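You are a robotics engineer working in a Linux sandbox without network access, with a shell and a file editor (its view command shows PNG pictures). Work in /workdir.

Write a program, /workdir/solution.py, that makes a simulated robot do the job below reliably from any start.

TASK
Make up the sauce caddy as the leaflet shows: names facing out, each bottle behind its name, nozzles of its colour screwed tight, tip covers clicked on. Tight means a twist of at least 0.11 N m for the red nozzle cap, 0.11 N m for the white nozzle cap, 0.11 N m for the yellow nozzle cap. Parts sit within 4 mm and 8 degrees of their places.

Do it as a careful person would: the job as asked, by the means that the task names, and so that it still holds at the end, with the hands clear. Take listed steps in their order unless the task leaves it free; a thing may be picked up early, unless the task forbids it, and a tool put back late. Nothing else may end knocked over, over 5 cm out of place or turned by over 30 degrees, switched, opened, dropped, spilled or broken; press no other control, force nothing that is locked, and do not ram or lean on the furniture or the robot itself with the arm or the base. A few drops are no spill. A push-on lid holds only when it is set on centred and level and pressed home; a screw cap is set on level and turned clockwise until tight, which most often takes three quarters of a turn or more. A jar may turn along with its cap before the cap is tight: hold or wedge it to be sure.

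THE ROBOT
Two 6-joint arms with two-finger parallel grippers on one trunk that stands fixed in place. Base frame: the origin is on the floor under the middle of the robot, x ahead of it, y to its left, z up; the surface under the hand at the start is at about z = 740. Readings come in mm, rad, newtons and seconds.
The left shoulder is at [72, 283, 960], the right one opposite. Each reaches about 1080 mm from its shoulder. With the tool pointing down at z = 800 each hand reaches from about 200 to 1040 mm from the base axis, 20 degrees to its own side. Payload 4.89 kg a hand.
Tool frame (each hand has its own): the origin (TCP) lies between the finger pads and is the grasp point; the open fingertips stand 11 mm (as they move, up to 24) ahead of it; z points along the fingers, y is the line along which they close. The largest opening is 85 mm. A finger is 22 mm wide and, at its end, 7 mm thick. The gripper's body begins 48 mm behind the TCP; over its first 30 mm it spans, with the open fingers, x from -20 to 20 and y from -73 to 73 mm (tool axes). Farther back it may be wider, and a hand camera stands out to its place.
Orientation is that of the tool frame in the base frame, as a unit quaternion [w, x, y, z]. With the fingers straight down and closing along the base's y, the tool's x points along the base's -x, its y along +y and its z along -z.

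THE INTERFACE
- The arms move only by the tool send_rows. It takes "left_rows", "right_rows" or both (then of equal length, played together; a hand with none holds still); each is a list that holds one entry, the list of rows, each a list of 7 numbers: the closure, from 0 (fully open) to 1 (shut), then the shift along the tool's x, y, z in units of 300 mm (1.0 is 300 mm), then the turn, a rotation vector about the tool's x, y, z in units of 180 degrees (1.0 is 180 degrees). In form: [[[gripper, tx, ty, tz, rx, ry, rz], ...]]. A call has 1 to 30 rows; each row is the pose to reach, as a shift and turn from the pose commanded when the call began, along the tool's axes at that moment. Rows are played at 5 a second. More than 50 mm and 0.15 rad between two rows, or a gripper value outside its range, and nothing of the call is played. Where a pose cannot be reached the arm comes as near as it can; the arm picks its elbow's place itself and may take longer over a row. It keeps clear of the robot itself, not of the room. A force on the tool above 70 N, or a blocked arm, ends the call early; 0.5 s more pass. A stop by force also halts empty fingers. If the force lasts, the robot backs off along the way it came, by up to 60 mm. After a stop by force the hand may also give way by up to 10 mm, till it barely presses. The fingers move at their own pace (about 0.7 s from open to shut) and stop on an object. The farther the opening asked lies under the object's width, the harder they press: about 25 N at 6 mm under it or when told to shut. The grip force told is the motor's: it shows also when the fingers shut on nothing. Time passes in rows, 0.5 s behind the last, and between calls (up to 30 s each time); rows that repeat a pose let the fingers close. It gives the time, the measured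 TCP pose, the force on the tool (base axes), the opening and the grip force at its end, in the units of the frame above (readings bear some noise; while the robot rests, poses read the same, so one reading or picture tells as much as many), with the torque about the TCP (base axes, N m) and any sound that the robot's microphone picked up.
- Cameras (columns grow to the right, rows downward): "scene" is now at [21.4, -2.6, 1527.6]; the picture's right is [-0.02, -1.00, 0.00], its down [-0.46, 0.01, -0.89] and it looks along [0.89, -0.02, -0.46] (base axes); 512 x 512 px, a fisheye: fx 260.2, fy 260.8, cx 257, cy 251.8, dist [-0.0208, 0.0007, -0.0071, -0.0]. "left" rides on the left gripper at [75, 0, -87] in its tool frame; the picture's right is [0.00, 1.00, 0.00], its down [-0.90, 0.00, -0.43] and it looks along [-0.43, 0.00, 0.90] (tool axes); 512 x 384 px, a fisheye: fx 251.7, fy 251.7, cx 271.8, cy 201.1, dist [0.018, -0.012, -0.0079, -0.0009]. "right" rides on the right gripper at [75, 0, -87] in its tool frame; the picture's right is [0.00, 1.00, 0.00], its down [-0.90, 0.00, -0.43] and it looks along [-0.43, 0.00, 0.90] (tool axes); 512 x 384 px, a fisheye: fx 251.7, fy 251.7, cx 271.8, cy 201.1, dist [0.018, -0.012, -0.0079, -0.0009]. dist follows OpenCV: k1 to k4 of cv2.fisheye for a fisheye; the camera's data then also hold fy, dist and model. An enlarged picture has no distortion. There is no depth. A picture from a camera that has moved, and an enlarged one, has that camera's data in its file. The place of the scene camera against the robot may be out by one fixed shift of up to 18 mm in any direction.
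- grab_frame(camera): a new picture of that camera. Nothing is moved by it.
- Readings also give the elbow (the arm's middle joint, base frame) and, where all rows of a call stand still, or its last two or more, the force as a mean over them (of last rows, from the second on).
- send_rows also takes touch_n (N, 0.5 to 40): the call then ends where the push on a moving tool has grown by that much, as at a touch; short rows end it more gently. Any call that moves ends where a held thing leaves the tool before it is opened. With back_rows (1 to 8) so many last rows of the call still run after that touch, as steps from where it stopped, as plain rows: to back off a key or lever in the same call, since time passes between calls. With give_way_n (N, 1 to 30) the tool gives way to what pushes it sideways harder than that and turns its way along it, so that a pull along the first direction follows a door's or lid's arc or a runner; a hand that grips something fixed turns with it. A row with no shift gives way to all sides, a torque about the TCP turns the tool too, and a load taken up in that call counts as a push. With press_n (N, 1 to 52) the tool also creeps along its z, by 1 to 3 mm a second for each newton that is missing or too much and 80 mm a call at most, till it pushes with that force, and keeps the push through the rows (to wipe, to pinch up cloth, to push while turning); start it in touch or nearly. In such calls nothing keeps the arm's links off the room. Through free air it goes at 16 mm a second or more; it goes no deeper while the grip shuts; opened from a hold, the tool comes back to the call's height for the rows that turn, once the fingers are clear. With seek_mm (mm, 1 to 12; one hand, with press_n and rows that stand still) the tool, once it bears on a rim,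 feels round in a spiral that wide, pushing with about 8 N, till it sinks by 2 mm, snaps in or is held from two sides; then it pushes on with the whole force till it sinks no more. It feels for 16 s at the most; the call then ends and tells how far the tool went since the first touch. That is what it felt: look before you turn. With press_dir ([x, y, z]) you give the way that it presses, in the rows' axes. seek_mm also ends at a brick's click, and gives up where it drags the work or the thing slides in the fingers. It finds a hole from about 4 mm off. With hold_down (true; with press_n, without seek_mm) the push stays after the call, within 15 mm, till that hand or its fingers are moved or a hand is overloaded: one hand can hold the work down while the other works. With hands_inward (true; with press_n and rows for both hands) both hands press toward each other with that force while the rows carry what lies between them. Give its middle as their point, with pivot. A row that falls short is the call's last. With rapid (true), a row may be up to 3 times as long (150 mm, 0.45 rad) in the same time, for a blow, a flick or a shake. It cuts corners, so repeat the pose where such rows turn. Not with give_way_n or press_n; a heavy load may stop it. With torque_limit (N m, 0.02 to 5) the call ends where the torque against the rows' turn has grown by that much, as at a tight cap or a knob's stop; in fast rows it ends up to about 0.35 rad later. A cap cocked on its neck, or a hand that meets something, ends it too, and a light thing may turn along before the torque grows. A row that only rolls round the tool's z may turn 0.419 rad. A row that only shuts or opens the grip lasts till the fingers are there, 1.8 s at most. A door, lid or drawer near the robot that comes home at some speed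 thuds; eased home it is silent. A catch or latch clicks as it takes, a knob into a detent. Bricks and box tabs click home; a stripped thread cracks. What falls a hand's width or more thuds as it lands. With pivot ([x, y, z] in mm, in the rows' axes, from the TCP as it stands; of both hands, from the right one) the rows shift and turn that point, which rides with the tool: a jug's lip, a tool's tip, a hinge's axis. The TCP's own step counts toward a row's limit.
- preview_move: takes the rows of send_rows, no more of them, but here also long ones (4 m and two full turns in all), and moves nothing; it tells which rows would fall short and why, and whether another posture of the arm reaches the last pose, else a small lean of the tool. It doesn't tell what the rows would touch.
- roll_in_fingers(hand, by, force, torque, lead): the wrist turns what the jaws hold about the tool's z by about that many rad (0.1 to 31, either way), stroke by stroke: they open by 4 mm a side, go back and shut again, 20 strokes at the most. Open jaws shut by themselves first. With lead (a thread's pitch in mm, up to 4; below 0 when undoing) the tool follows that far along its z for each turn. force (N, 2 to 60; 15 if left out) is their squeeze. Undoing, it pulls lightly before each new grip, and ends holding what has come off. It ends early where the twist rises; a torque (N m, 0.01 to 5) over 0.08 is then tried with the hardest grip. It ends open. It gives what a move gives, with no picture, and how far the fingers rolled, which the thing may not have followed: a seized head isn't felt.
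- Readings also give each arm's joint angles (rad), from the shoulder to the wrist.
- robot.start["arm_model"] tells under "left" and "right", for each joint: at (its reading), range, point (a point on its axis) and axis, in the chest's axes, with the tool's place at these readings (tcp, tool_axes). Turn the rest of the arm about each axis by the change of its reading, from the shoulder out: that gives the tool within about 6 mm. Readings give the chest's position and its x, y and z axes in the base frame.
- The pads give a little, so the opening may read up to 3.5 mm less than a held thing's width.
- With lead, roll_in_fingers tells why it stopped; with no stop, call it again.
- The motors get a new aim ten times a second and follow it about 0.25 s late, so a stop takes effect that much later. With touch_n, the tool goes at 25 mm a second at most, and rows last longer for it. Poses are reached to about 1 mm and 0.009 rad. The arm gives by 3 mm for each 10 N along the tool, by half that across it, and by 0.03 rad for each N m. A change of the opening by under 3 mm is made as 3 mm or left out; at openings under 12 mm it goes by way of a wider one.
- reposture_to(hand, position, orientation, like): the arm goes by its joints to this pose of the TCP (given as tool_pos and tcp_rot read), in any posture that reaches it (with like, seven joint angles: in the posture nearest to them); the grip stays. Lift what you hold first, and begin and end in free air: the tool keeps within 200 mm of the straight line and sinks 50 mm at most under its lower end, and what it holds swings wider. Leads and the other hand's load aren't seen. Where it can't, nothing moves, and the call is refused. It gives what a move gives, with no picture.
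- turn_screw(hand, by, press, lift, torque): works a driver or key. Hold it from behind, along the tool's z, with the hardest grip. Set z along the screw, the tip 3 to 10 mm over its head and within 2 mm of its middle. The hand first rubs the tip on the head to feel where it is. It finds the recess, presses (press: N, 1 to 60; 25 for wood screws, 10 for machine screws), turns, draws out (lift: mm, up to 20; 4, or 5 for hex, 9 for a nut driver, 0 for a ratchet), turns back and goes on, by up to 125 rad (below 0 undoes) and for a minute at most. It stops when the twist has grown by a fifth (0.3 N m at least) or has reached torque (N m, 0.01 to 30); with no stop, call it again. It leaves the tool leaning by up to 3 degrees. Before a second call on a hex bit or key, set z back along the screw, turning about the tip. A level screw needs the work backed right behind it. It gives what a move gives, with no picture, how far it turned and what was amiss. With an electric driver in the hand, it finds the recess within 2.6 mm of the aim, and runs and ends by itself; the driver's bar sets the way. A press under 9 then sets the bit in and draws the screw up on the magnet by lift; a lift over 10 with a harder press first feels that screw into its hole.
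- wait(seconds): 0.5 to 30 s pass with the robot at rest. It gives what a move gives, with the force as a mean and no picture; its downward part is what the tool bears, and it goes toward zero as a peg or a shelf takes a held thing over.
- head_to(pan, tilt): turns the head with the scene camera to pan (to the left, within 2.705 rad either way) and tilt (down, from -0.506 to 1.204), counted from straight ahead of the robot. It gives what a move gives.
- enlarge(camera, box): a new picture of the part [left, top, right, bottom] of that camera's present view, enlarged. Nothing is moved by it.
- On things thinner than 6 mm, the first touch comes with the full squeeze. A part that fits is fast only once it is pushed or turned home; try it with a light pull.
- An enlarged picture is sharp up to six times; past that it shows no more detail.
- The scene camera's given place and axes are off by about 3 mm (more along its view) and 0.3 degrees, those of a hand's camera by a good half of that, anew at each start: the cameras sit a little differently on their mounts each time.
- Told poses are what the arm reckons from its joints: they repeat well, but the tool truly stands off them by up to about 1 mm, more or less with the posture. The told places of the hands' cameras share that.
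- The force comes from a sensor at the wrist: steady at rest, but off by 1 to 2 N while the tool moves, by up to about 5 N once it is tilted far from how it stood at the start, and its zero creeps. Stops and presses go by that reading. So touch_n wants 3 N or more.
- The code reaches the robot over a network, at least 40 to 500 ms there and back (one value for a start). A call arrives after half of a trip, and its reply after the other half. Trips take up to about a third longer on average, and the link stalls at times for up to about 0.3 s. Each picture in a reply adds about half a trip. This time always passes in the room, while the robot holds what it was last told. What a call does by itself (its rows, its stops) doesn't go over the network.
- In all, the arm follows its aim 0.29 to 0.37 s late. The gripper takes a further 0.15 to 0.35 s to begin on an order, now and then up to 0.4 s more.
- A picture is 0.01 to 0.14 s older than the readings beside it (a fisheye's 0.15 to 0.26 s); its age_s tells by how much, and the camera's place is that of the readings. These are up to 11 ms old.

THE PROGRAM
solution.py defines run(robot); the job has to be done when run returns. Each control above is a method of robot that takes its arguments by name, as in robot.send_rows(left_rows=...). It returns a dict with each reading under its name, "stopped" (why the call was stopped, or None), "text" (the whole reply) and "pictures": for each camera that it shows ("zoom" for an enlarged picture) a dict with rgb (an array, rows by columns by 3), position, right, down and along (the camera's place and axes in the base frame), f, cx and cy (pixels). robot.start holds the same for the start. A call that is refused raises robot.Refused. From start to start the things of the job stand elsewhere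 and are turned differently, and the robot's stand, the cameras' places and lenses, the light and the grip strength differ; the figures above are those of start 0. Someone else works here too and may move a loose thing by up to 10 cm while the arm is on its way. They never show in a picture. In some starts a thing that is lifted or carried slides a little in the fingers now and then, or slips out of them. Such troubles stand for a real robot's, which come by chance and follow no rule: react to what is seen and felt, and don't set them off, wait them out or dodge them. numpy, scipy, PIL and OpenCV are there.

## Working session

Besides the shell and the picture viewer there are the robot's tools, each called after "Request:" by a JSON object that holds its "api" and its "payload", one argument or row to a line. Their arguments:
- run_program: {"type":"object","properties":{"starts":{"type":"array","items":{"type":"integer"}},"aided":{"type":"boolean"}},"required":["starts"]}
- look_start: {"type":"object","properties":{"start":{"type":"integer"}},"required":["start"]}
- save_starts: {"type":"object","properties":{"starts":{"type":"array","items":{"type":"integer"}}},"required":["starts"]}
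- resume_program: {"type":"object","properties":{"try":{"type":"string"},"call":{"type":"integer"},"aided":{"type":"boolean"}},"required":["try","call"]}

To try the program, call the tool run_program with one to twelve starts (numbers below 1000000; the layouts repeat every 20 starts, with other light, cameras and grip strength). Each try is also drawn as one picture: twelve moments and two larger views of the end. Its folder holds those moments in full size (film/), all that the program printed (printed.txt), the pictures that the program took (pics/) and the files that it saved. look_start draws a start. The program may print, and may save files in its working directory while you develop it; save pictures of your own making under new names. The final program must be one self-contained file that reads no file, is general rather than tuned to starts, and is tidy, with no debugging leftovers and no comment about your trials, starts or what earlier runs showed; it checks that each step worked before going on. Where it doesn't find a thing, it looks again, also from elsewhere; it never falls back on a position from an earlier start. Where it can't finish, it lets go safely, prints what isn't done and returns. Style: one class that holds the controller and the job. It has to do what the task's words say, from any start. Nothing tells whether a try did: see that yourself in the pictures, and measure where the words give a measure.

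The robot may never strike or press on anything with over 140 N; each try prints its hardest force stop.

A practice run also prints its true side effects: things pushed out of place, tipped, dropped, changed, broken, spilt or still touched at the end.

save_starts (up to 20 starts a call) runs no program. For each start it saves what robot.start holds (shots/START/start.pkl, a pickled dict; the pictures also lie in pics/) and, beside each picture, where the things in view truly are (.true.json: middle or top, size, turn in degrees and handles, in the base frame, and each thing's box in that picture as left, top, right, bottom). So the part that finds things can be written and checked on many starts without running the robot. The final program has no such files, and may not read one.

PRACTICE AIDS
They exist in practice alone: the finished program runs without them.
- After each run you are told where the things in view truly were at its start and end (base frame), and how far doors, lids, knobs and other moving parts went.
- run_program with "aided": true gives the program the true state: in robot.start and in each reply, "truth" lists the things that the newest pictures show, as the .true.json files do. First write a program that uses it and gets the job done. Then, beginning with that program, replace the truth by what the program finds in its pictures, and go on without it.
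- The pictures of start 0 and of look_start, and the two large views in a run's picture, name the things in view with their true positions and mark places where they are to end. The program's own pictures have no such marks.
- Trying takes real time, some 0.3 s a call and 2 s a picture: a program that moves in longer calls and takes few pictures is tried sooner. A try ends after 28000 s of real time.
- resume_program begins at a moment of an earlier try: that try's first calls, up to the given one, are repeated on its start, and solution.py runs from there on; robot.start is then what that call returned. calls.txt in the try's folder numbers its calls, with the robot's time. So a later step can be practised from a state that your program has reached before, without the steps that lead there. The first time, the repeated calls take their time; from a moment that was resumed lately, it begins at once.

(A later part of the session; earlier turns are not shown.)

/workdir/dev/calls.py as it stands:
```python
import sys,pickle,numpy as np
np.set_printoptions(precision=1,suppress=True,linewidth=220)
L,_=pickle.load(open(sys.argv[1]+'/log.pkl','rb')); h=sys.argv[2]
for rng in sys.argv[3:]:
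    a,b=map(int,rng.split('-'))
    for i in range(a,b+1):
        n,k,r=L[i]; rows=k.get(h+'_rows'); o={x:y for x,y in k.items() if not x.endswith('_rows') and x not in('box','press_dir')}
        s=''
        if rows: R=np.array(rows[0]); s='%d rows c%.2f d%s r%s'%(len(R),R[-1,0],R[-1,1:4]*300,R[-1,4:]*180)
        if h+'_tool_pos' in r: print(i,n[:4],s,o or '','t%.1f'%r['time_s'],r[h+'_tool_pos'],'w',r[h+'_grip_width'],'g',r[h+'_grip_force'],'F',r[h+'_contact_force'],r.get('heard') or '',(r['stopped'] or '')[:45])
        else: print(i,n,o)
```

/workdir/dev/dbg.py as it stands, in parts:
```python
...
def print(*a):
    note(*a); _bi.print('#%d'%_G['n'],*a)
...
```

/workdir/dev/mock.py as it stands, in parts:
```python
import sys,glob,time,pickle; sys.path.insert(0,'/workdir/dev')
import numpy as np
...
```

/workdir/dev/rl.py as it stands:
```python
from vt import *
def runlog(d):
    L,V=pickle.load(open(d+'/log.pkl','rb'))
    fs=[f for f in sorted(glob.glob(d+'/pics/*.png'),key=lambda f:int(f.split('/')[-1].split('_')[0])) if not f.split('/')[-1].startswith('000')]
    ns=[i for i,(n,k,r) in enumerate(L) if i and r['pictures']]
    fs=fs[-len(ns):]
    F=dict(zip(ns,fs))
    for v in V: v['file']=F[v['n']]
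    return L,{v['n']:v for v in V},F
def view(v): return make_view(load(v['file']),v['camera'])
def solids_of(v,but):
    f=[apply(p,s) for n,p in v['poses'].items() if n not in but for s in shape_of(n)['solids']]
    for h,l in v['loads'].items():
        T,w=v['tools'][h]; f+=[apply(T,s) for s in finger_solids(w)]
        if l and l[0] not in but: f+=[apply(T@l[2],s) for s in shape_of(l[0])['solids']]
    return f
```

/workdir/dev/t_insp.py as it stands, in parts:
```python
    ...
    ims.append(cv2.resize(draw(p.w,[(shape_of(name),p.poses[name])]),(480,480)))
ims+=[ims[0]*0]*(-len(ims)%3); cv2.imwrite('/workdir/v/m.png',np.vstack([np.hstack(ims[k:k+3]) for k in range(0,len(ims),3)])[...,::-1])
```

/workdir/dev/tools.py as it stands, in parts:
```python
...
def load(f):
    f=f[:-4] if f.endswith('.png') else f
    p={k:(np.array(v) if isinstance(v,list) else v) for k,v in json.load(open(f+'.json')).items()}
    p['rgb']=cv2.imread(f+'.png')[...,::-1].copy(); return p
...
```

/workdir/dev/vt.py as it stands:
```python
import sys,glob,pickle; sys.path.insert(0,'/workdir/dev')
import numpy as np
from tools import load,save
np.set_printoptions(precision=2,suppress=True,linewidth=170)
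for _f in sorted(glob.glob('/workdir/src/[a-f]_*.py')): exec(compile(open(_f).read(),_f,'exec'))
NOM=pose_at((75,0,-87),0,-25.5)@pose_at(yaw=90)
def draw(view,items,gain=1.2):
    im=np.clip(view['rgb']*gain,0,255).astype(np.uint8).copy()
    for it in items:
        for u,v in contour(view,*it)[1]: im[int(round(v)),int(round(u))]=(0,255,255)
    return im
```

Request:
{"api": "run_program", "payload": {
  "starts": [3,8,4,5,7,9,10,11],
  "aided": true
}}

```text
start 3: the program ran to its end; ended at 1434 s after 679 calls; force stops 0; side effects: none; picture: runs/017_start3/film.png
truly, at the start (base frame, mm): sauce caddy middle [626.0, -2.0, 764.0], turned -94.0 degrees; name strip middle [711.0, -317.0, 775.0], turned -89.0 degrees; red sauce bottle middle [606.0, 443.0, 811.0], turned 31.0 degrees; white sauce bottle middle [477.0, 114.0, 811.0], turned 0.0 degrees; yellow sauce bottle middle [744.0, 308.0, 811.0], turned -96.0 degrees; red nozzle cap middle [439.0, -397.0, 763.0], turned -45.0 degrees; red tip cover middle [522.0, -376.0, 747.0], turned -63.0 degrees; white nozzle cap middle [437.0, -7.0, 763.0], turned 31.0 degrees; white tip cover middle [572.0, -194.0, 747.0], turned -54.0 degrees; yellow nozzle cap middle [783.0, -191.0, 763.0], turned 135.0 degrees; yellow tip cover middle [651.0, -276.0, 747.0], turned -96.0 degrees; drying rest middle [711.0, -317.0, 753.0], turned -89.0 degrees; leaflet middle [985.0, -181.0, 873.0], turned -90.0 degrees
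truly, at the end (base frame, mm): sauce caddy middle [628.0, -2.0, 764.0], turned -94.0 degrees; name strip middle [591.0, 1.0, 776.0], turned -94.0 degrees; red sauce bottle middle [638.0, 70.0, 820.0], turned -62.0 degrees; white sauce bottle middle [634.0, -2.0, 820.0], turned 5.0 degrees; yellow sauce bottle middle [627.0, -73.0, 820.0], turned -151.0 degrees; red nozzle cap middle [638.0, 70.0, 901.0], turned -81.0 degrees; red tip cover middle [638.0, 70.0, 924.0], turned -155.0 degrees; white nozzle cap middle [634.0, -2.0, 901.0], turned -45.0 degrees; white tip cover middle [634.0, -2.0, 924.0], turned -156.0 degrees; yellow nozzle cap middle [627.0, -73.0, 901.0], turned -55.0 degrees; yellow tip cover middle [627.0, -73.0, 924.0], turned -176.0 degrees
#46 Trouble: the strip slipped.
#119 Trouble: the red bottle slipped.
#214 Trouble: the red cap slipped.
#297 Trouble: the white cap slipped.
#437 Trouble: the white cap does not screw down.
#649 Trouble: the yellow cover is not where it was.
#679 The caddy is made up.

start 8: the program ran to its end; ended at 1128 s after 534 calls; force stops 0; side effects: none; picture: runs/017_start8/film.png
truly, at the start (base frame, mm): sauce caddy middle [778.0, 88.0, 764.0], turned 7.0 degrees; name strip middle [866.0, -183.0, 775.0], turned -96.0 degrees; red sauce bottle middle [654.0, 495.0, 811.0], turned -96.0 degrees; white sauce bottle middle [857.0, 248.0, 811.0], turned -89.0 degrees; yellow sauce bottle middle [689.0, 350.0, 811.0], turned -119.0 degrees; red nozzle cap middle [671.0, -36.0, 763.0], turned 174.0 degrees; red tip cover middle [820.0, -353.0, 747.0], turned 77.0 degrees; white nozzle cap middle [619.0, -234.0, 763.0], turned 15.0 degrees; white tip cover middle [806.0, -87.0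, 749.0], turned -117.0 degrees; yellow nozzle cap middle [530.0, -190.0, 763.0], turned -101.0 degrees; yellow tip cover middle [764.0, -103.0, 747.0], turned 136.0 degrees; drying rest middle [866.0, -183.0, 753.0], turned -96.0 degrees
truly, at the end (base frame, mm): sauce caddy middle [778.0, 88.0, 764.0], turned 7.0 degrees; name strip middle [783.0, 51.0, 776.0], turned 7.0 degrees; red sauce bottle middle [707.0, 84.0, 820.0], turned 22.0 degrees; white sauce bottle middle [778.0, 94.0, 820.0], turned -101.0 degrees; yellow sauce bottle middle [849.0, 102.0, 820.0], turned -143.0 degrees; red nozzle cap middle [707.0, 84.0, 901.0], turned 26.0 degrees; red tip cover middle [707.0, 84.0, 924.0], turned -151.0 degrees; white nozzle cap middle [778.0, 94.0, 901.0], turned 29.0 degrees; white tip cover middle [778.0, 94.0, 924.0], turned -105.0 degrees; yellow nozzle cap middle [849.0, 102.0, 901.0], turned -73.0 degrees; yellow tip cover middle [849.0, 102.0, 924.0], turned -34.0 degrees
#47 Trouble: the strip slipped.
#124 Trouble: the red bottle slipped.
#214 Trouble: the red cap slipped.
#290 Trouble: the white cap slipped.
#480 Trouble: the white cover is not where it was.
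#509 Trouble: the yellow cover is not where it was.
#534 The caddy is made up.

start 4: the program ran to its end; ended at 208 s after 87 calls; force stops 0; side effects: none; picture: runs/017_start4/film.png
truly, at the start (base frame, mm): sauce caddy middle [714.0, -58.0, 764.0], turned -87.0 degrees; name strip middle [736.0, -371.0, 775.0], turned -90.0 degrees; red sauce bottle middle [851.0, 410.0, 811.0], turned -135.0 degrees; white sauce bottle middle [640.0, 137.0, 811.0], turned -71.0 degrees; yellow sauce bottle middle [884.0, 156.0, 811.0], turned -135.0 degrees; red nozzle cap middle [892.0, -304.0, 763.0], turned 47.0 degrees; red tip cover middle [674.0, -502.0, 747.0], turned -42.0 degrees; white nozzle cap middle [904.0, -119.0, 763.0], turned 74.0 degrees; white tip cover middle [801.0, -170.0, 747.0], turned 60.0 degrees; yellow nozzle cap middle [620.0, -295.0, 763.0], turned 81.0 degrees; yellow tip cover middle [832.0, -324.0, 747.0], turned 84.0 degrees; drying rest middle [736.0, -371.0, 753.0], turned -90.0 degrees; leaflet middle [1082.0, -261.0, 873.0], turned -90.0 degrees
truly, at the end (base frame, mm): sauce caddy middle [714.0, -58.0, 764.0], turned -87.0 degrees; name strip middle [657.0, -239.0, 742.0], turned -79.0 degrees; red sauce bottle middle [851.0, 410.0, 811.0], turned -135.0 degrees; white sauce bottle middle [640.0, 137.0, 811.0], turned -71.0 degrees; yellow sauce bottle middle [884.0, 156.0, 811.0], turned -135.0 degrees; red nozzle cap middle [892.0, -304.0, 763.0], turned 47.0 degrees; red tip cover middle [674.0, -502.0, 747.0], turned -42.0 degrees; white nozzle cap middle [904.0, -119.0, 763.0], turned 74.0 degrees; white tip cover middle [801.0, -170.0, 747.0], turned 60.0 degrees; yellow nozzle cap middle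 [617.0, -296.0, 763.0], turned 83.0 degrees; yellow tip cover middle [832.0, -324.0, 747.0], turned 84.0 degrees
#50 Trouble: the strip slipped.
#74 Trouble: no hand can get at the strip.
#78 Trouble: no hand can get at the strip.
#82 Trouble: no hand can get at the strip.
#86 Trouble: no hand can get at the strip.
#86 Giving up: no hand can get at the strip.
#87 Not done: strip, red bottle, white bottle, yellow bottle, red cap, white cap, yellow cap, red cover, white cover, yellow cover.

start 5: the program ran to its end; ended at 1094 s after 482 calls; force stops 0; side effects: none; picture: runs/017_start5/film.png
truly, at the start (base frame, mm): sauce caddy middle [807.0, -92.0, 764.0], turned -87.0 degrees; name strip middle [898.0, -371.0, 775.0], turned -90.0 degrees; red sauce bottle middle [676.0, 278.0, 811.0], turned 172.0 degrees; white sauce bottle middle [911.0, 27.0, 811.0], turned -118.0 degrees; yellow sauce bottle middle [665.0, 183.0, 811.0], turned 150.0 degrees; red nozzle cap middle [649.0, -260.0, 763.0], turned -97.0 degrees; red tip cover middle [781.0, -476.0, 749.0], turned -69.0 degrees; white nozzle cap middle [609.0, -496.0, 763.0], turned 159.0 degrees; white tip cover middle [738.0, -245.0, 747.0], turned -4.0 degrees; yellow nozzle cap middle [923.0, -92.0, 763.0], turned 77.0 degrees; yellow tip cover middle [824.0, -406.0, 747.0], turned 173.0 degrees; drying rest middle [898.0, -371.0, 753.0], turned -90.0 degrees
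truly, at the end (base frame, mm): sauce caddy middle [808.0, -92.0, 764.0], turned -87.0 degrees; name strip middle [771.0, -95.0, 776.0], turned -87.0 degrees; red sauce bottle middle [809.0, -20.0, 820.0], turned -69.0 degrees; white sauce bottle middle [814.0, -91.0, 820.0], turned -165.0 degrees; yellow sauce bottle middle [818.0, -163.0, 820.0], turned 152.0 degrees; red nozzle cap middle [809.0, -20.0, 901.0], turned 99.0 degrees; red tip cover middle [809.0, -20.0, 924.0], turned -26.0 degrees; white nozzle cap middle [814.0, -91.0, 901.0], turned 90.0 degrees; white tip cover middle [814.0, -91.0, 924.0], turned -158.0 degrees; yellow nozzle cap middle [818.0, -163.0, 901.0], turned 178.0 degrees; yellow tip cover middle [818.0, -163.0, 924.0], turned -75.0 degrees
#85 Trouble: the red bottle slipped.
#163 Trouble: the yellow bottle is not where it was.
#196 Trouble: the red cap slipped.
#273 Trouble: the white cap slipped.
#482 The caddy is made up.

start 7: the program ran to its end; ended at 666 s after 304 calls; force stops 0; side effects: none; picture: runs/017_start7/film.png
truly, at the start (base frame, mm): sauce caddy middle [653.0, 103.0, 764.0], turned -97.0 degrees; name strip middle [799.0, -62.0, 775.0], turned -85.0 degrees; red sauce bottle middle [763.0, 458.0, 811.0], turned 132.0 degrees; white sauce bottle middle [562.0, 329.0, 811.0], turned -100.0 degrees; yellow sauce bottle middle [687.0, 344.0, 811.0], turned -22.0 degrees; red nozzle cap middle [478.0, 101.0, 763.0], turned -67.0 degrees; red tip cover middle [763.0, -263.0, 747.0], turned -74.0 degrees; white nozzle cap middle [625.0, -144.0, 763.0], turned -100.0 degrees; white tip cover middle [555.0, 48.0, 747.0], turned 147.0 degrees; yellow nozzle cap middle [565.0, -74.0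, 763.0], turned -131.0 degrees; yellow tip cover middle [599.0, -208.0, 749.0], turned -110.0 degrees; drying rest middle [799.0, -62.0, 753.0], turned -85.0 degrees
truly, at the end (base frame, mm): sauce caddy middle [654.0, 103.0, 764.0], turned -97.0 degrees; name strip middle [616.0, 107.0, 776.0], turned -97.0 degrees; red sauce bottle middle [667.0, 174.0, 820.0], turned -153.0 degrees; white sauce bottle middle [658.0, 103.0, 820.0], turned -158.0 degrees; yellow sauce bottle middle [649.0, 31.0, 820.0], turned -89.0 degrees; red nozzle cap middle [589.0, 294.0, 763.0], turned -35.0 degrees; red tip cover middle [763.0, -263.0, 747.0], turned -74.0 degrees; white nozzle cap middle [625.0, -144.0, 763.0], turned -100.0 degrees; white tip cover middle [555.0, 48.0, 747.0], turned 147.0 degrees; yellow nozzle cap middle [565.0, -74.0, 763.0], turned -131.0 degrees; yellow tip cover middle [599.0, -208.0, 749.0], turned -110.0 degrees
#45 Trouble: the strip slipped.
#119 Trouble: the red bottle slipped.
#225 Trouble: the red cap slipped.
#245 Trouble: the red cap is not where it was.
#260 Trouble: the red cap slipped.
#261 Trouble: the red cap slipped.
#300 Trouble: the red cap slipped.
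#300 Giving up: the red cap slipped.
#301 Trouble: the red cap slipped.
#304 Not done: red cap, white cap, yellow cap, red cover, white cover, yellow cover.

start 9: the program ran to its end; ended at 601 s after 293 calls; force stops 0; side effects: none; picture: runs/017_start9/film.png
truly, at the start (base frame, mm): sauce caddy middle [659.0, 18.0, 764.0], turned -121.0 degrees; name strip middle [822.0, -205.0, 775.0], turned -85.0 degrees; red sauce bottle middle [602.0, 495.0, 811.0], turned 10.0 degrees; white sauce bottle middle [759.0, 274.0, 811.0], turned -117.0 degrees; yellow sauce bottle middle [596.0, 255.0, 811.0], turned 2.0 degrees; red nozzle cap middle [526.0, -172.0, 763.0], turned 42.0 degrees; red tip cover middle [709.0, -397.0, 747.0], turned 97.0 degrees; white nozzle cap middle [617.0, -226.0, 763.0], turned 82.0 degrees; white tip cover middle [696.0, -172.0, 747.0], turned -35.0 degrees; yellow nozzle cap middle [838.0, 21.0, 763.0], turned -66.0 degrees; yellow tip cover middle [761.0, -266.0, 747.0], turned 9.0 degrees; drying rest middle [822.0, -205.0, 753.0], turned -85.0 degrees
truly, at the end (base frame, mm): sauce caddy middle [660.0, 17.0, 764.0], turned -121.0 degrees; name strip middle [628.0, 36.0, 776.0], turned -121.0 degrees; red sauce bottle middle [702.0, 76.0, 820.0], turned -24.0 degrees; white sauce bottle middle [664.0, 14.0, 820.0], turned -105.0 degrees; yellow sauce bottle middle [519.0, 217.0, 765.0], turned -64.0 degrees; red nozzle cap middle [526.0, -172.0, 763.0], turned 42.0 degrees; red tip cover middle [709.0, -397.0, 747.0], turned 97.0 degrees; white nozzle cap middle [617.0, -226.0, 763.0], turned 82.0 degrees; white tip cover middle [696.0, -172.0, 747.0], turned -35.0 degrees; yellow nozzle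 cap middle [838.0, 21.0, 763.0], turned -66.0 degrees; yellow tip cover middle [761.0, -266.0, 747.0], turned 9.0 degrees
#47 Trouble: the strip slipped.
#123 Trouble: the red bottle slipped.
#168 Trouble: the white bottle is not where it was.
#191 Trouble: the yellow bottle is not where it was.
#217 Trouble: the yellow bottle is nowhere to be seen.
#242 Trouble: the yellow bottle is nowhere to be seen.
#267 Trouble: the yellow bottle is nowhere to be seen.
#292 Trouble: the yellow bottle is nowhere to be seen.
#292 Giving up: the yellow bottle is nowhere to be seen.
#293 Not done: yellow bottle, red cap, white cap, yellow cap, red cover, white cover, yellow cover.

start 10: the program ran to its end; ended at 1277 s after 590 calls; force stops 0; side effects: none; picture: runs/017_start10/film.png
truly, at the start (base frame, mm): sauce caddy middle [750.0, -56.0, 764.0], turned -89.0 degrees; name strip middle [855.0, -340.0, 775.0], turned -95.0 degrees; red sauce bottle middle [849.0, 347.0, 811.0], turned 91.0 degrees; white sauce bottle middle [844.0, 22.0, 811.0], turned -101.0 degrees; yellow sauce bottle middle [699.0, 162.0, 811.0], turned -98.0 degrees; red nozzle cap middle [692.0, -549.0, 763.0], turned 85.0 degrees; red tip cover middle [656.0, -338.0, 747.0], turned -6.0 degrees; white nozzle cap middle [882.0, -185.0, 763.0], turned 131.0 degrees; white tip cover middle [792.0, -219.0, 747.0], turned -104.0 degrees; yellow nozzle cap middle [682.0, -262.0, 763.0], turned 1.0 degrees; yellow tip cover middle [719.0, -325.0, 747.0], turned -145.0 degrees
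truly, at the end (base frame, mm): sauce caddy middle [751.0, -56.0, 764.0], turned -89.0 degrees; name strip middle [714.0, -57.0, 776.0], turned -89.0 degrees; red sauce bottle middle [755.0, 16.0, 820.0], turned 12.0 degrees; white sauce bottle middle [757.0, -57.0, 820.0], turned -129.0 degrees; yellow sauce bottle middle [757.0, -128.0, 820.0], turned -79.0 degrees; red nozzle cap middle [755.0, 16.0, 901.0], turned -69.0 degrees; red tip cover middle [755.0, 16.0, 924.0], turned -160.0 degrees; white nozzle cap middle [757.0, -57.0, 901.0], turned -8.0 degrees; white tip cover middle [757.0, -57.0, 924.0], turned -169.0 degrees; yellow nozzle cap middle [757.0, -128.0, 901.0], turned 173.0 degrees; yellow tip cover middle [757.0, -128.0, 924.0], turned -168.0 degrees
#47 Trouble: the strip slipped.
#114 Trouble: the right hand did not get to its place.
#116 Trouble: the right arm fell short.
#119 Trouble: the right hand did not get to its place.
#121 Trouble: the right arm fell short.
#200 Trouble: the red bottle slipped.
#291 Trouble: the red cap slipped.
#366 Trouble: the white cap slipped.
#537 Trouble: the white cover is not where it was.
#590 The caddy is made up.

start 11: the program ran to its end; ended at 1078 s after 501 calls; force stops 0; side effects: none; picture: runs/017_start11/film.png
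truly, at the start (base frame, mm): sauce caddy middle [727.0, -127.0, 764.0], turned -114.0 degrees; name strip middle [859.0, -420.0, 775.0], turned -109.0 degrees; red sauce bottle middle [664.0, 314.0, 811.0], turned 93.0 degrees; white sauce bottle middle [808.0, 66.0, 811.0], turned 30.0 degrees; yellow sauce bottle middle [725.0, 114.0, 811.0], turned -94.0 degrees; red nozzle cap middle [564.0, -379.0, 763.0], turned -113.0 degrees; red tip cover middle [782.0, -554.0, 747.0], turned -75.0 degrees; white nozzle cap middle [747.0, -365.0, 763.0], turned 71.0 degrees; white tip cover middle [746.0, -285.0, 749.0], turned -111.0 degrees; yellow nozzle cap middle [720.0, -480.0, 763.0], turned -36.0 degrees; yellow tip cover middle [788.0, -487.0, 747.0], turned 59.0 degrees
truly, at the end (base frame, mm): sauce caddy middle [730.0, -129.0, 764.0], turned -113.0 degrees; name strip middle [694.0, -115.0, 776.0], turned -113.0 degrees; red sauce bottle middle [764.0, -65.0, 820.0], turned 28.0 degrees; white sauce bottle middle [734.0, -132.0, 820.0], turned -23.0 degrees; yellow sauce bottle middle [706.0, -198.0, 820.0], turned -100.0 degrees; red nozzle cap middle [764.0, -65.0, 901.0], turned -163.0 degrees; red tip cover middle [764.0, -65.0, 924.0], turned -175.0 degrees; white nozzle cap middle [734.0, -132.0, 901.0], turned 101.0 degrees; white tip cover middle [734.0, -132.0, 924.0], turned -74.0 degrees; yellow nozzle cap middle [706.0, -198.0, 901.0], turned 152.0 degrees; yellow tip cover middle [706.0, -198.0, 924.0], turned -174.0 degrees
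#84 Trouble: the red bottle slipped.
#172 Trouble: the right arm was stopped on its way.
#211 Trouble: the red cap slipped.
#289 Trouble: the white cap slipped.
#501 The caddy is made up.
```

```bash
cd /workdir; cat dev/pr.sh; echo; awk '{n=substr($1,2)+0} n>=160 && n<=200' runs/017_start9/notes.txt | cut -c1-230; grep -n "bottle" runs/017_start9/notes.txt | head -30 | cut -c1-200
```

```text
#!/bin/bash
# pr.sh run : compact printed log
sed -e 's/hardest press of base, trunk or arm so far: [0-9]* N//' -e 's/the force on the tool changed.*/touch/' -e 's/the torque grew.*/torque/' -e 's/; the commanded.*//' -e 's/ (\(left\|right\) hand)//' -e 's/ lean 0//' -e 's/yaw -0.0 //' $( [ -f runs/$1/notes.txt ] && echo runs/$1/notes.txt || echo runs/$1/printed.txt ) | grep -v "^#[0-9]*    [a-z]* {} .*w [0-9.]* *$" | cut -c1-200

#163    left {'touch_n': 5} [702.9, 75.9, 854.5] F [0.1, 0.4, -1.9] T [-0.07, -0.03, 0.0] w 50.00 stopped in row 15 (left hand): touch
#163 bottle down [ 0.02 -0.03 -0.07]
#165 fetch white bottle 0.08 ('left', (0, 0), array([759.65, 273.94, 846.04,  -0.  ,   0.  ]))
#168 pick white bottle [771.2 272.3 811.2] yaw 0.0 lean 0 0.22 err [-8.8 -2.7  0.2]
#168 Trouble: the white bottle is not where it was.
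#170 inspect white bottle [779.9 275.  810.9] yaw 0.0 lean 0 1.00 [1.] err [-0.1 -0.  -0.1]
#170 fetch white bottle 0.08 ('left', (0, 0), array([779.9 , 274.99, 845.91,  -0.  ,   0.  ]))
#173 pick white bottle [779.9 274.9 810.8] yaw 0.0 lean 0 0.94 err [-0.1 -0.1 -0.2]
#178    left {'touch_n': 6} [779.7, 274.9, 845.4] F [0.4, -0.1, 0.6] T [0.02, 0.07, 0.03] w 78.50
#181    left {'touch_n': 4} [666.2, 14.3, 919.1] F [0.7, 0.1, -2.3] T [-0.01, 0.09, 0.04] w 49.30
#182 in hand white bottle moved [0.01 0.36 0.09] 0.46 [0.98 0.98 0.85 0.83 0.86 0.98]
#182 refit caddy [660.4  17.2 764.6] yaw -121.1 lean 0 0.98 err [0.2 0.3 0.6] dyaw -0.1
#186    left {'touch_n': 5} [664.1, 14.5, 854.5] F [1.1, 0.1, -1.6] T [-0.01, 0.09, 0.01] w 49.30 stopped in row 15 (left hand): touch
#186 bottle down [ 0.52 -0.01 -0.24]
#188 fetch yellow bottle 0.09 ('left', (0, 0), array([595.45, 255.06, 846.01,  -0.  ,   0.  ]))
#191 pick yellow bottle [582.7 247.8 811. ] yaw 0.0 lean 0 0.10 TRUE [519.0, 217.0, 765.0] yaw -64.0 tilt 90 err [63.7 30.8 46. ] WRONGLEAN
#191 Trouble: the yellow bottle is not where it was.
#193 inspect yellow bottle not seen 0.20
#197 search yellow bottle [495.9 194.7 811. ] yaw 0.0 lean 0 0.51 TRUE [519.0, 217.0, 765.0] yaw -64.0 tilt 90 err [-23.1 -22.3  46. ] WRONGLEAN
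#199 inspect yellow bottle not seen 0.05
6:#11 overview red bottle [605.2 484.4 811. ] yaw 0.0 lean 0 0.85 err [  3.2 -10.6   0. ]
7:#11 overview white bottle [766.  265.7 811. ] yaw 0.0 lean 0 0.60 err [ 7.  -8.3  0. ]
8:#11 overview yellow bottle [599.8 244.6 811. ] yaw 0.0 lean 0 0.90 err [  3.8 -10.4   0. ]
15:#13 inspect red bottle [602.6 494.6 810.7] yaw 0.0 lean 0 0.81 [0.84] err [ 0.6 -0.4 -0.3]
16:#15 inspect white bottle [759.6 273.9 811.1] yaw 0.0 lean 0 1.00 [1.] err [ 0.6 -0.1  0.1]
17:#17 inspect yellow bottle [595.5 255.1 811. ] yaw 0.0 lean 0 0.86 [0.97] err [-0.5  0.1  0. ]
43:#105 fetch red bottle 0.01 ('left', (0, 0), array([602.58, 494.64, 845.68,  20.  ,   0.  ]))
44:#110 pick red bottle [602.6 494.7 810.2] yaw 0.0 lean 0 0.92 err [ 0.6 -0.3 -0.8]
47:#122 DROPPED red bottle [677.5 277.5 900. ]
48:#123 Trouble: the red bottle slipped.
49:#128 inspect red bottle [688.2 363.2 764.7] yaw 170.1 lean 90 0.89 [0.97 0.62 0.25 0.18] TRUE [687.0, 363.0, 765.0] yaw 80.0 tilt 90 err [ 1.2  0.2 -0.3]
50:#128 fetch red bottle inf None
51:#128 relay red bottle 3.06 [718.94 373.93 822.48] left (5, 0) [676.91 365.14 770.84 170.1  -30.  ]
52:#132 pick red bottle [687.  363.6 763.8] yaw 170.1 lean 90 0.99 TRUE [687.0, 363.0, 765.0] yaw 80.0 tilt 90 err [ 0.   0.6 -1.2]
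55:#147 inspect red bottle [724.1 374.2 810.7] yaw 0.0 lean 0 0.81 [0.93 0.19 0.17 0.16] err [ 0.1  0.2 -0.3]
56:#147 fetch red bottle 0.01 ('left', (0, 0), array([724.1 , 374.2 , 845.66,  10.  ,   0.  ]))
57:#150 pick red bottle [724.5 374.1 810.1] yaw 0.0 lean 0 0.98 err [ 0.5  0.1 -0.9]
60:#159 in hand red bottle moved [ 0.37 -0.18  0.21] 0.17 [0.97 0.97 0.97 0.82 0.54 0.97]
63:#163 bottle down [ 0.02 -0.03 -0.07]
64:#165 fetch white bottle 0.08 ('left', (0, 0), array([759.65, 273.94, 846.04,  -0.  ,   0.  ]))
65:#168 pick white bottle [771.2 272.3 811.2] yaw 0.0 lean 0 0.22 err [-8.8 -2.7  0.2]
66:#168 Trouble: the white bottle is not where it was.
67:#170 inspect white bottle [779.9 275.  810.9] yaw 0.0 lean 0 1.00 [1.] err [-0.1 -0.  -0.1]
68:#170 fetch white bottle 0.08 ('left', (0, 0), array([779.9 , 274.99, 845.91,  -0.  ,   0.  ]))
69:#173 pick white bottle [779.9 274.9 810.8] yaw 0.0 lean 0 0.94 err [-0.1 -0.1 -0.2]
72:#182 in hand white bottle moved [0.01 0.36 0.09] 0.46 [0.98 0.98 0.85 0.83 0.86 0.98]
75:#186 bottle down [ 0.52 -0.01 -0.24]
76:#188 fetch yellow bottle 0.09 ('left', (0, 0), array([595.45, 255.06, 846.01,  -0.  ,   0.  ]))
77:#191 pick yellow bottle [582.7 247.8 811. ] yaw 0.0 lean 0 0.10 TRUE [519.0, 217.0, 765.0] yaw -64.0 tilt 90 err [63.7 30.8 46. ] WRONGLEAN
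78:#191 Trouble: the yellow bottle is not where it was.
```

View /workdir/runs/017_start9/film.png

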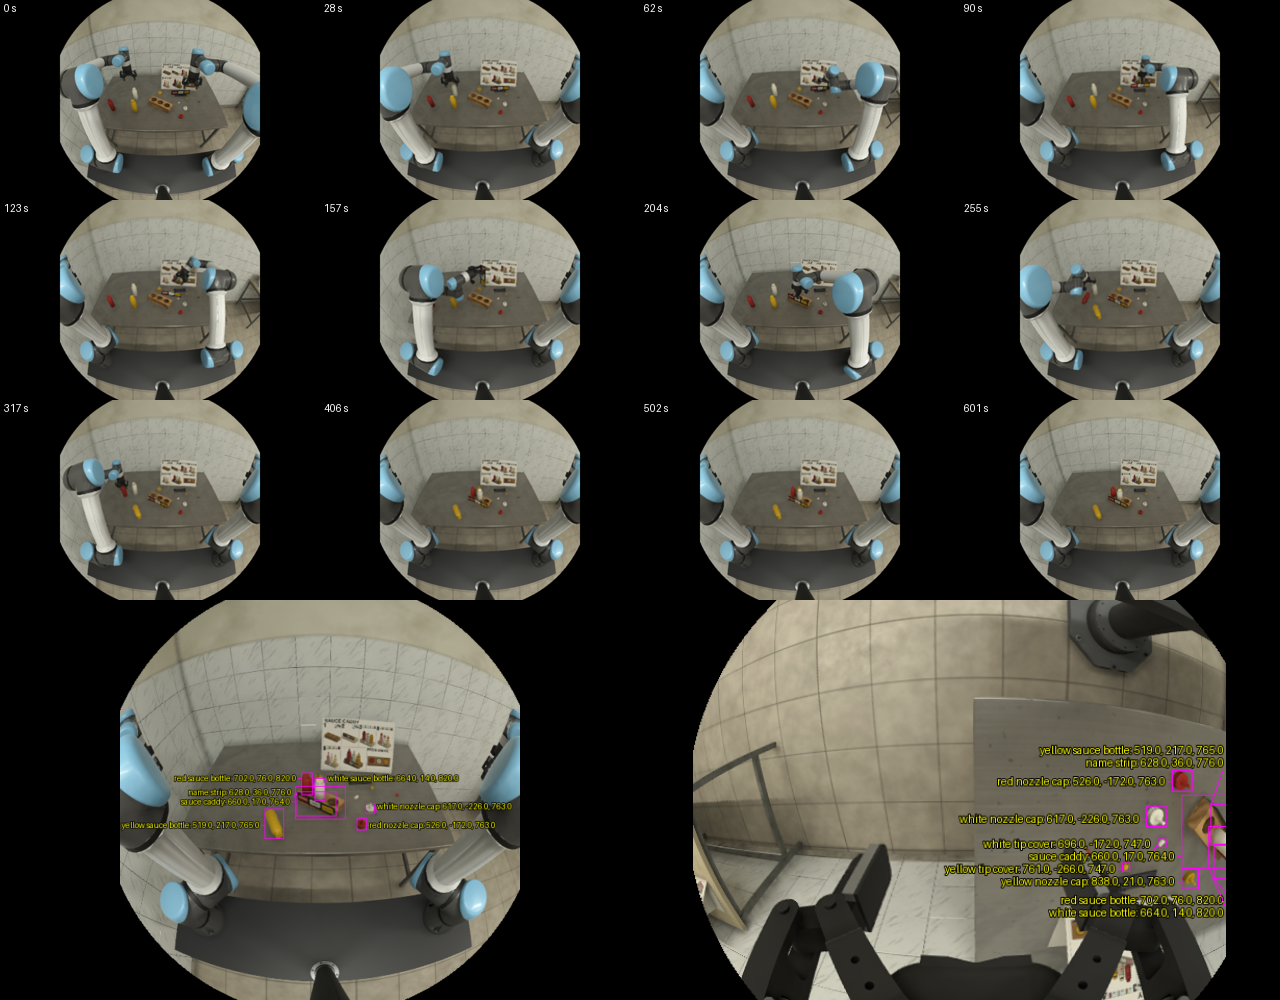

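```bash
cd /workdir; p(){ bash dev/pr.sh $1 | awk -v a=$2 -v b=$3 '{n=substr($1,2)+0} n>=a && n<=b' | cut -c1-${4:-210}; }; echo S4; p 017_start4 48 78; echo S7; p 017_start7 222 304; echo S10; p 017_start10 46 150
```

```text
S4
#49 DROPPED strip [ 643.4 -182.4  849.9]
#50 Trouble: the strip slipped.
#57 inspect strip [ 657.  -249.5  740.9] yaw -80.8 lean 92 0.70 [0.96 0.8  0.79 0.69] TRUE [657.0, -250.0, 742.0] yaw -79.0 tilt 90 err [-0.   0.5 -1.1]
#57 fetch strip inf None
#57 shunt strip left 14 [ 643.22 -180.88  770.38    1.32    0.  ] [ 0. 35.  0.  0.  0.]
#65    left {'touch_n': 4} [643.0, -181.4, 768.1] F [0.4, 0.0, 0.9] T [0.01, 0.08, 0.0] w 14.00 stopped in row 8: touch
#74 inspect strip [ 657.1 -238.3  740.6] yaw -81.2 lean 92 0.80 [0.95 0.77 0.76 0.73] TRUE [657.0, -239.0, 742.0] yaw -79.0 tilt 90 err [ 0.1  0.7 -1.4]
#74 fetch strip inf None
#74 Trouble: no hand can get at the strip.
#78 inspect strip [ 656.8 -238.4  740.2] yaw -79.4 lean 92 0.82 [0.95 0.75 0.73 0.66] TRUE [657.0, -239.0, 742.0] yaw -79.0 tilt 90 err [-0.2  0.6 -1.8]
#78 fetch strip inf None
#78 Trouble: no hand can get at the strip.
S7
#224 DROPPED red cap [633.6 211.  932.9]
#225 Trouble: the red cap slipped.
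#232 inspect red cap not seen 0.00
#236 search red cap [556.  254.3 754.5] yaw 40.0 lean 120 0.36 TRUE [531.0, 238.0, 755.0] yaw 103.0 tilt 120 err [25.  16.3 -0.5]
#238 inspect red cap [558.  237.5 760.8] yaw 0.6 lean 90 0.43 [0.45 0.37 0.36 0.35] TRUE [531.0, 238.0, 755.0] yaw 103.0 tilt 120 err [27.  -0.5  5.8] WRONGLEAN
#240 search red cap [543.8 239.  763.5] yaw 0.0 0.59 TRUE [531.0, 238.0, 755.0] yaw 103.0 tilt 120 err [12.8  1.   8.5] WRONGLEAN
#242 inspect red cap [557.9 237.6 760.8] yaw -0.1 lean 90 0.46 [0.53 0.38 0.35 0.34] TRUE [531.0, 238.0, 755.0] yaw 103.0 tilt 120 err [26.9 -0.4  5.8] WRONGLEAN
#242 plans {'right': ((1.6933387075426678), (array([661.77, 179.32, 847.73, -48.  ,  74.  ]), 33)), 'left': ((5.65745170543408), (array([660.46, 175.7 , 839.77, -18.  ,  58.  ]), 8))}
#242 fetch red cap inf None
#242 relay red cap 3.96 [524.89 225.   772.46] left (4, 0) [549.78 237.57 772.96  -0.07 -25.  ]
#245 pick red cap [554.9 237.4 760.7] yaw -0.5 lean 90 0.40 TRUE [531.0, 238.0, 755.0] yaw 103.0 tilt 120 err [23.9 -0.6  5.7] WRONGLEAN
#245 Trouble: the red cap is not where it was.
#247 inspect red cap [534.3 237.4 754.4] yaw -179.3 lean 120 0.41 [0.58 0.49 0.37 0.35] TRUE [531.0, 238.0, 755.0] yaw 103.0 tilt 120 err [ 3.3 -0.6 -0.6]
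#247 plans {'right': ((1.7185385004808018), (array([661.77, 179.32, 847.73, -48.  ,  74.  ]), 33)), 'left': ((5.65745170543408), (array([660.46, 175.7 , 839.77, -18.  ,  58.  ]), 8))}
#247 fetch red cap inf None
#247 relay red cap 4.30 [521.5  225.   769.33] right (5, 0) [538.81 237.44 771.95 180.71 -40.  ]
#252 pick red cap [530.4 238.2 754.5] yaw -179.4 lean 120 1.00 TRUE [531.0, 238.0, 755.0] yaw 103.0 tilt 120 err [-0.6  0.2 -0.5]
#257    right {'touch_n': 6} [534.8, 238.3, 771.5] F [0.0, -0.5, -0.2] T [-0.01, -0.02, 0.1] w 64.50
#260    right {} [515.4, 244.2, 820.8] F [0.2, -0.2, 0.6] T [0.0, 0.02, 0.04] w 30.80 stopped in row 17: the held thing left the tool
#260 Trouble: the red cap slipped.
#261    right {'touch_n': 3.5} [515.2, 244.1, 804.6] F [-0.3, 0.1, 1.4] T [-0.02, 0.0, 0.03] w 0.00 stopped in row 7: touch
#261 Trouble: the red cap slipped.
#266 inspect red cap [547.2 205.1 754.3] yaw -155.6 lean 120 0.98 [1.   0.57 0.48 0.44] TRUE [547.0, 205.0, 755.0] yaw 122.0 tilt 120 err [ 0.2  0.1 -0.7]
#266 plans {'right': ((1.4833153124140663), (array([661.2 , 178.75, 847.73, -42.  ,  74.  ]), 33)), 'left': ((5.65745170543408), (array([660.46, 175.7 , 839.77, -18.  ,  58.  ]), 8))}
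#266 fetch red cap inf None
#266 relay red cap 4.38 [524.89 200.   772.46] left (4, 0) [ 547.99  205.44  768.93 -155.64  -55.  ]
#272 pick red cap [547.  204.1 754.1] yaw -155.5 lean 120 0.99 TRUE [547.0, 205.0, 755.0] yaw 122.0 tilt 120 err [-0.  -0.9 -0.9]
#277    left {'touch_n': 6} [548.3, 204.6, 768.7] F [-0.6, -0.4, 2.1] T [-0.06, 0.28, 0.05] w 64.00
#282    left {'touch_n': 3.5} [525.4, 199.7, 772.0] F [-0.5, -1.0, 0.7] T [0.11, -0.03, 0.06] w 40.80 stopped in row 11: touch
#287 inspect red cap [520.5 199.5 763.3] yaw 0.0 1.00 [0.92 0.33 0.29 0.29] err [ 0.5 -0.5  0.3]
#287 fetch red cap 1.49 ('right', (0, 0), array([520.48, 199.47, 764.55,  40.  ,   0.  ]))
#292 pick red cap [520.2 201.2 763.3] yaw 0.0 0.98 err [0.2 1.2 0.3]
#297    right {'touch_n': 6} [520.3, 201.2, 764.5] F [-0.1, -0.2, 0.3] T [0.02, 0.01, 0.02] w 64.00
#300    right {} [611.2, 275.9, 845.5] F [0.0, -0.1, -0.1] T [0.02, 0.01, 0.02] w 26.50 stopped in row 14: the held thing left the tool
#300 Trouble: the red cap slipped.
#300 Giving up: the red cap slipped.
#301 Trouble: the red cap slipped.
#304 Not done: red cap, white cap, yellow cap, red cover, white cover, yellow cover.
S10
#46 DROPPED strip [ 771.  -159.   895.7]
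#47 Trouble: the strip slipped.
#56 inspect strip [ 817.8 -257.7  764.7] yaw -90.3 lean 140 0.62 [0.48 0.47 0.46 0.38] TRUE [803.0, -180.0, 767.0] yaw -92.0 tilt 10 err [ 14.8 -77.7  -2.3] WRONGLEAN
#60 search strip [404.6  14.5 767.5] yaw 90.0 0.52 TRUE [803.0, -180.0, 767.0] yaw -92.0 tilt 10 err [-398.4  194.5    0.5]
#62 inspect strip not seen 0.24
#65 search strip [ 805.5 -169.7  767.5] yaw 85.0 0.33 TRUE [803.0, -180.0, 767.0] yaw -92.0 tilt 10 err [ 2.5 10.3  0.5]
#67 search strip [334.4 130.9 755.5] yaw 0.0 lean 60 0.48 TRUE [803.0, -180.0, 767.0] yaw -92.0 tilt 10 err [-468.6  310.9  -11.5] WRONGLEAN
#71 inspect strip [217.9  70.8 764.8] yaw 35.4 lean 30 0.43 [0.27 0.26 0.25 0.25] TRUE [803.0, -180.0, 767.0] yaw -92.0 tilt 10 err [-585.1  250.8   -2.2]
#74 search strip [ 806.8 -131.7  767.5] yaw 90.0 0.55 TRUE [803.0, -180.0, 767.0] yaw -92.0 tilt 10 err [ 3.8 48.3  0.5]
#79 inspect strip [ 825.5 -195.4  764.9] yaw -91.8 lean 155 0.37 [0.56 0.54 0.53 0.35] TRUE [803.0, -180.0, 767.0] yaw -92.0 tilt 10 err [ 22.5 -15.4  -2.1] WRONGLEAN
#79 fetch strip inf None
#79 shunt strip right 14 [ 822.68 -265.37  796.32    7.7     0.  ] [ 0. 75.  0.  0.  0.]
#85    right {'touch_n': 4} [822.5, -265.6, 788.3] F [-0.3, 0.2, 0.3] T [-0.02, -0.03, 0.01] w 14.40
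#93 inspect strip [804.4  32.3 740.7] yaw -87.8 lean 94 0.38 [0.37 0.36 0.31 0.29] TRUE [803.0, -180.0, 767.0] yaw -92.0 tilt 10 err [  1.4 212.3 -26.3] WRONGLEAN
#98 search strip [404.7  13.3 767.5] yaw 90.0 0.52 TRUE [803.0, -180.0, 767.0] yaw -92.0 tilt 10 err [-398.3  193.3    0.5]
#100 inspect strip not seen 0.25
#103 search strip [ 792.5 -166.1  816.5] yaw 85.0 0.31 TRUE [803.0, -180.0, 767.0] yaw -92.0 tilt 10 err [-10.5  13.9  49.5]
#106 search strip [ 804.4 -348.3  767.5] yaw 85.0 0.38 TRUE [803.0, -180.0, 767.0] yaw -92.0 tilt 10 err [   1.4 -168.3    0.5]
#111 inspect strip [ 793.7 -182.1  759. ] yaw -92.6 lean 139 0.41 [0.58 0.55 0.53 0.52] TRUE [803.0, -180.0, 767.0] yaw -92.0 tilt 10 err [-9.3 -2.1 -8. ] WRONGLEAN
#111 fetch strip inf None
#111 shunt strip right 14 [ 791.31 -252.09  789.68    8.02    0.  ] [37.5  64.95  0.    0.    0.  ]
#114 Trouble: the right hand did not get to its place.
#114 fetch strip inf None
#114 shunt strip right 14 [ 791.31 -252.09  789.68    8.02    0.  ] [37.5  64.95  0.    0.    0.  ]
#116 Trouble: the right arm fell short.
#116 fetch strip inf None
#116 shunt strip right 14 [ 791.31 -252.09  789.68    8.02    0.  ] [37.5  64.95  0.    0.    0.  ]
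#119 Trouble: the right hand did not get to its place.
#119 fetch strip inf None
#119 shunt strip right 14 [ 791.31 -252.09  789.68    8.02    0.  ] [37.5  64.95  0.    0.    0.  ]
#121 Trouble: the right arm fell short.
#121 fetch strip inf None
#121 shunt strip right 14 [ 791.31 -252.09  789.68    8.02    0.  ] [37.5  64.95  0.    0.    0.  ]
#127    right {'touch_n': 4} [791.1, -252.0, 781.4] F [-0.4, 0.2, 0.6] T [-0.01, -0.07, 0.0] w 14.10
#136 inspect strip [ 834.7 -182.2  741.4] yaw 72.5 lean 88 0.78 [0.97 0.97 0.96 0.87] TRUE [834.0, -182.0, 742.0] yaw -107.0 tilt 90 err [ 0.7 -0.2 -0.6]
#136 hand over right (3, 180) [ 858.99 -100.76  760.33   73.42   -0.03] [ 600.    0. 1090.   45.   90.] (0, 180)
#139 pick strip [ 835.  -182.7  741.2] yaw 64.8 lean 91 1.00 TRUE [834.0, -182.0, 742.0] yaw -107.0 tilt 90 err [ 1.  -0.7 -0.8]
#144    right {'touch_n': 6} [859.5, -101.1, 760.2] F [-0.7, -0.2, 3.4] T [0.05, 0.08, 0.03] w 70.40
```

```bash
cd /workdir; cat > dev/pv.py <<'E'
# pv.py cols size run:n ... : montage of logged views with believed poses (after that view) drawn
import sys; sys.path.insert(0,'/workdir/dev')
from rl import *
c,z=int(sys.argv[1]),int(sys.argv[2]); ims=[]
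for a in sys.argv[3:]:
    r,n=a.split(':'); L,V,F=runlog('/workdir/runs/'+r); k=max(k for k in F if k<=int(n))
    im=cv2.resize(np.array(load(F[k])['rgb']),(z,z)); cv2.putText(im,'%s:%d'%(r[4:],k),(3,14),0,.5,(0,255,0)); ims.append(im)
ims+=[ims[0]*0]*(-len(ims)%c); cv2.imwrite('/workdir/v/m.png',np.vstack([np.hstack(ims[k:k+c]) for k in range(0,len(ims),c)])[...,::-1])
E
python dev/pv.py 4 380 017_start4:57 017_start4:78 017_start7:238 017_start7:242 017_start7:247 017_start10:54 017_start10:56 017_start10:79; python dev/calls.py runs/017_start10 right 111-121 | cut -c1-260; python - <<'E'
import pickle
L,V=pickle.load(open('/workdir/runs/017_start10/log.pkl','rb'))
for i in (113,114,116): print(L[i][2]['text'][:900].replace('\n',' | '),'\n')
E
```

```text
111 enlarge {'camera': 'right'}
112 send 2 rows c0.84 d[0. 0. 0.] r[0. 0. 0.]  t307.5 [751.1, -195.5, 901.2] w 14.1 g 0.0 F [-0.5, -0.4, -0.1]  
113 send 6 rows c0.84 d[  9.9 -67.   68.3] r[ 2.6 24.1 11.3]  t309.5 [791.6, -252.6, 834.9] w 14.1 g 0.0 F [-0.9, 0.3, 0.5]  
114 send 6 rows c0.84 d[ 0.2  0.7 31.2] r[-0.2 -0.   0.1]  t311.6 [793.3, -252.2, 818.8] w 14.4 g 2.4 F [-4.2, -3.4, 29.7]  
115 send 2 rows c0.84 d[0. 0. 0.] r[0. 0. 0.]  t313.7 [793.3, -252.1, 818.8] w 14.4 g 1.6 F [-4.1, -3.3, 29.5]  
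116 send 3 rows c0.84 d[  1.7   0.3 -15.9] r[-0.1  1.   0.1]  t315.1 [789.7, -251.9, 818.8] w 14.1 g 0.1 F [-0.4, 0.1, 0.6]  
117 send 2 rows c0.84 d[0. 0. 0.] r[0. 0. 0.]  t317.3 [789.7, -251.8, 819.2] w 14.1 g 0.0 F [-0.2, -0.1, 0.5]  
118 send 1 rows c0.84 d[ -1.3  -0.5 -15.5] r[ 0.1 -0.8  0.1]  t318.3 [791.6, -252.0, 834.5] w 14.1 g 0.0 F [-0.6, 0.1, 0.0]  
119 send 6 rows c0.84 d[ 0.1 -0.1 30.8] r[ 0.1 -0.3 -0.5]  t320.3 [791.3, -251.9, 817.5] w 14.1 g 0.3 F [-7.6, -1.1, 26.1]  
120 send 2 rows c0.84 d[0. 0. 0.] r[0. 0. 0.]  t322.4 [791.3, -251.9, 817.5] w 14.1 g 0.1 F [-7.4, -1.1, 26.5]  
121 send 3 rows c0.84 d[ -0.1  -0.2 -17.2] r[-0.2  0.6  0.2]  t323.8 [791.0, -252.1, 821.0] w 14.1 g 0.0 F [-0.2, 0.0, 0.2]  
time_s: 309.5 | left_tool_pos: [449.4, 650.9, 1116.7] | left_tcp_rot: [0.003, 0.001, 1.0, -0.001] | left_contact_force: [0.4, 0.5, 0.4] | left_ft_torque: [-0.09, 0.05, -0.01] | left_grip_width: 85.1 | left_grip_force: 0.1 | left_joint angles: [-0.84, -0.143, 0.0, 1.77, 1.632, 1.564, -0.84] | left_elbow: [25.1, 370.0, 1381.2] | right_tool_pos: [791.6, -252.6, 834.9] | right_tcp_rot: [0.0, -0.071, 0.997, -0.002] | right_contact_force: [-0.9, 0.3, 0.5] | right_ft_torque: [-0.03, -0.14, 0.0] | right_grip_width: 14.1 | right_grip_force: 0.0 | right_joint angles: [0.047, 0.766, 0.0, 1.307, 2.075, 1.574, -0.094] | right_elbow: [353.9, -399.0, 1266.1] | right joints allow a turn about the tool's z of: [3.142, -2.967] | chest position: [-0.0, -0.1, 960.1] | chest axes: [[1.0, 0.0, 0.0001], [0.0, 1.0, 0.0], [-0.0001, 0.0, 1.0]] | head pan, tilt: [-0.002, 0.822] 

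time_s: 311.6 | left_tool_pos: [448.8, 650.9, 1117.0] | left_tcp_rot: [0.004, 0.001, 1.0, -0.001] | left_contact_force: [0.3, 0.5, 0.6] | left_ft_torque: [-0.07, 0.04, 0.0] | left_grip_width: 85.1 | left_grip_force: 0.1 | left_joint angles: [-0.84, -0.143, 0.0, 1.77, 1.632, 1.564, -0.84] | left_elbow: [25.1, 370.0, 1381.2] | right_tool_pos: [793.3, -252.2, 818.8] | right_tcp_rot: [0.009, -0.071, 0.997, 0.0] | right_contact_force: [-4.2, -3.4, 29.7] | right_ft_torque: [-0.11, -0.25, 0.02] | right_grip_width: 14.4 | right_grip_force: 2.4 | right_joint angles: [0.045, 0.785, 0.0, 1.326, 2.129, 1.571, -0.096] | right_elbow: [360.0, -398.9, 1260.9] | right joints allow a turn about the tool's z of: [3.142, -2.967] | chest position: [-0.7, -0.0, 959.9] | chest axes: [[1.0, 0.0, 0.0008], [0.0, 1.0, -0.0002], [-0.0008, 0.0002, 1.0]] | head pan, tilt: [-0.002, 0.822] 

time_s: 315.1 | left_tool_pos: [449.7, 650.9, 1116.8] | left_tcp_rot: [0.003, 0.001, 1.0, -0.001] | left_contact_force: [0.4, 0.0, 0.5] | left_ft_torque: [-0.02, 0.04, 0.0] | left_grip_width: 85.1 | left_grip_force: 0.0 | left_joint angles: [-0.84, -0.143, 0.0, 1.77, 1.632, 1.564, -0.84] | left_elbow: [25.1, 370.0, 1381.2] | right_tool_pos: [789.7, -251.9, 818.8] | right_tcp_rot: [-0.007, -0.071, 0.997, 0.0] | right_contact_force: [-0.4, 0.1, 0.6] | right_ft_torque: [0.0, -0.08, 0.0] | right_grip_width: 14.1 | right_grip_force: 0.1 | right_joint angles: [0.045, 0.789, 0.0, 1.309, 2.084, 1.569, -0.096] | right_elbow: [360.9, -399.1, 1260.0] | right joints allow a turn about the tool's z of: [3.142, -2.967] | chest position: [-0.2, 0.0, 960.0] | chest axes: [[1.0, 0.0, 0.0], [0.0, 1.0, 0.0], [0.0, 0.0, 1.0]] | head pan, tilt: [-0.002, 0.822] 
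```

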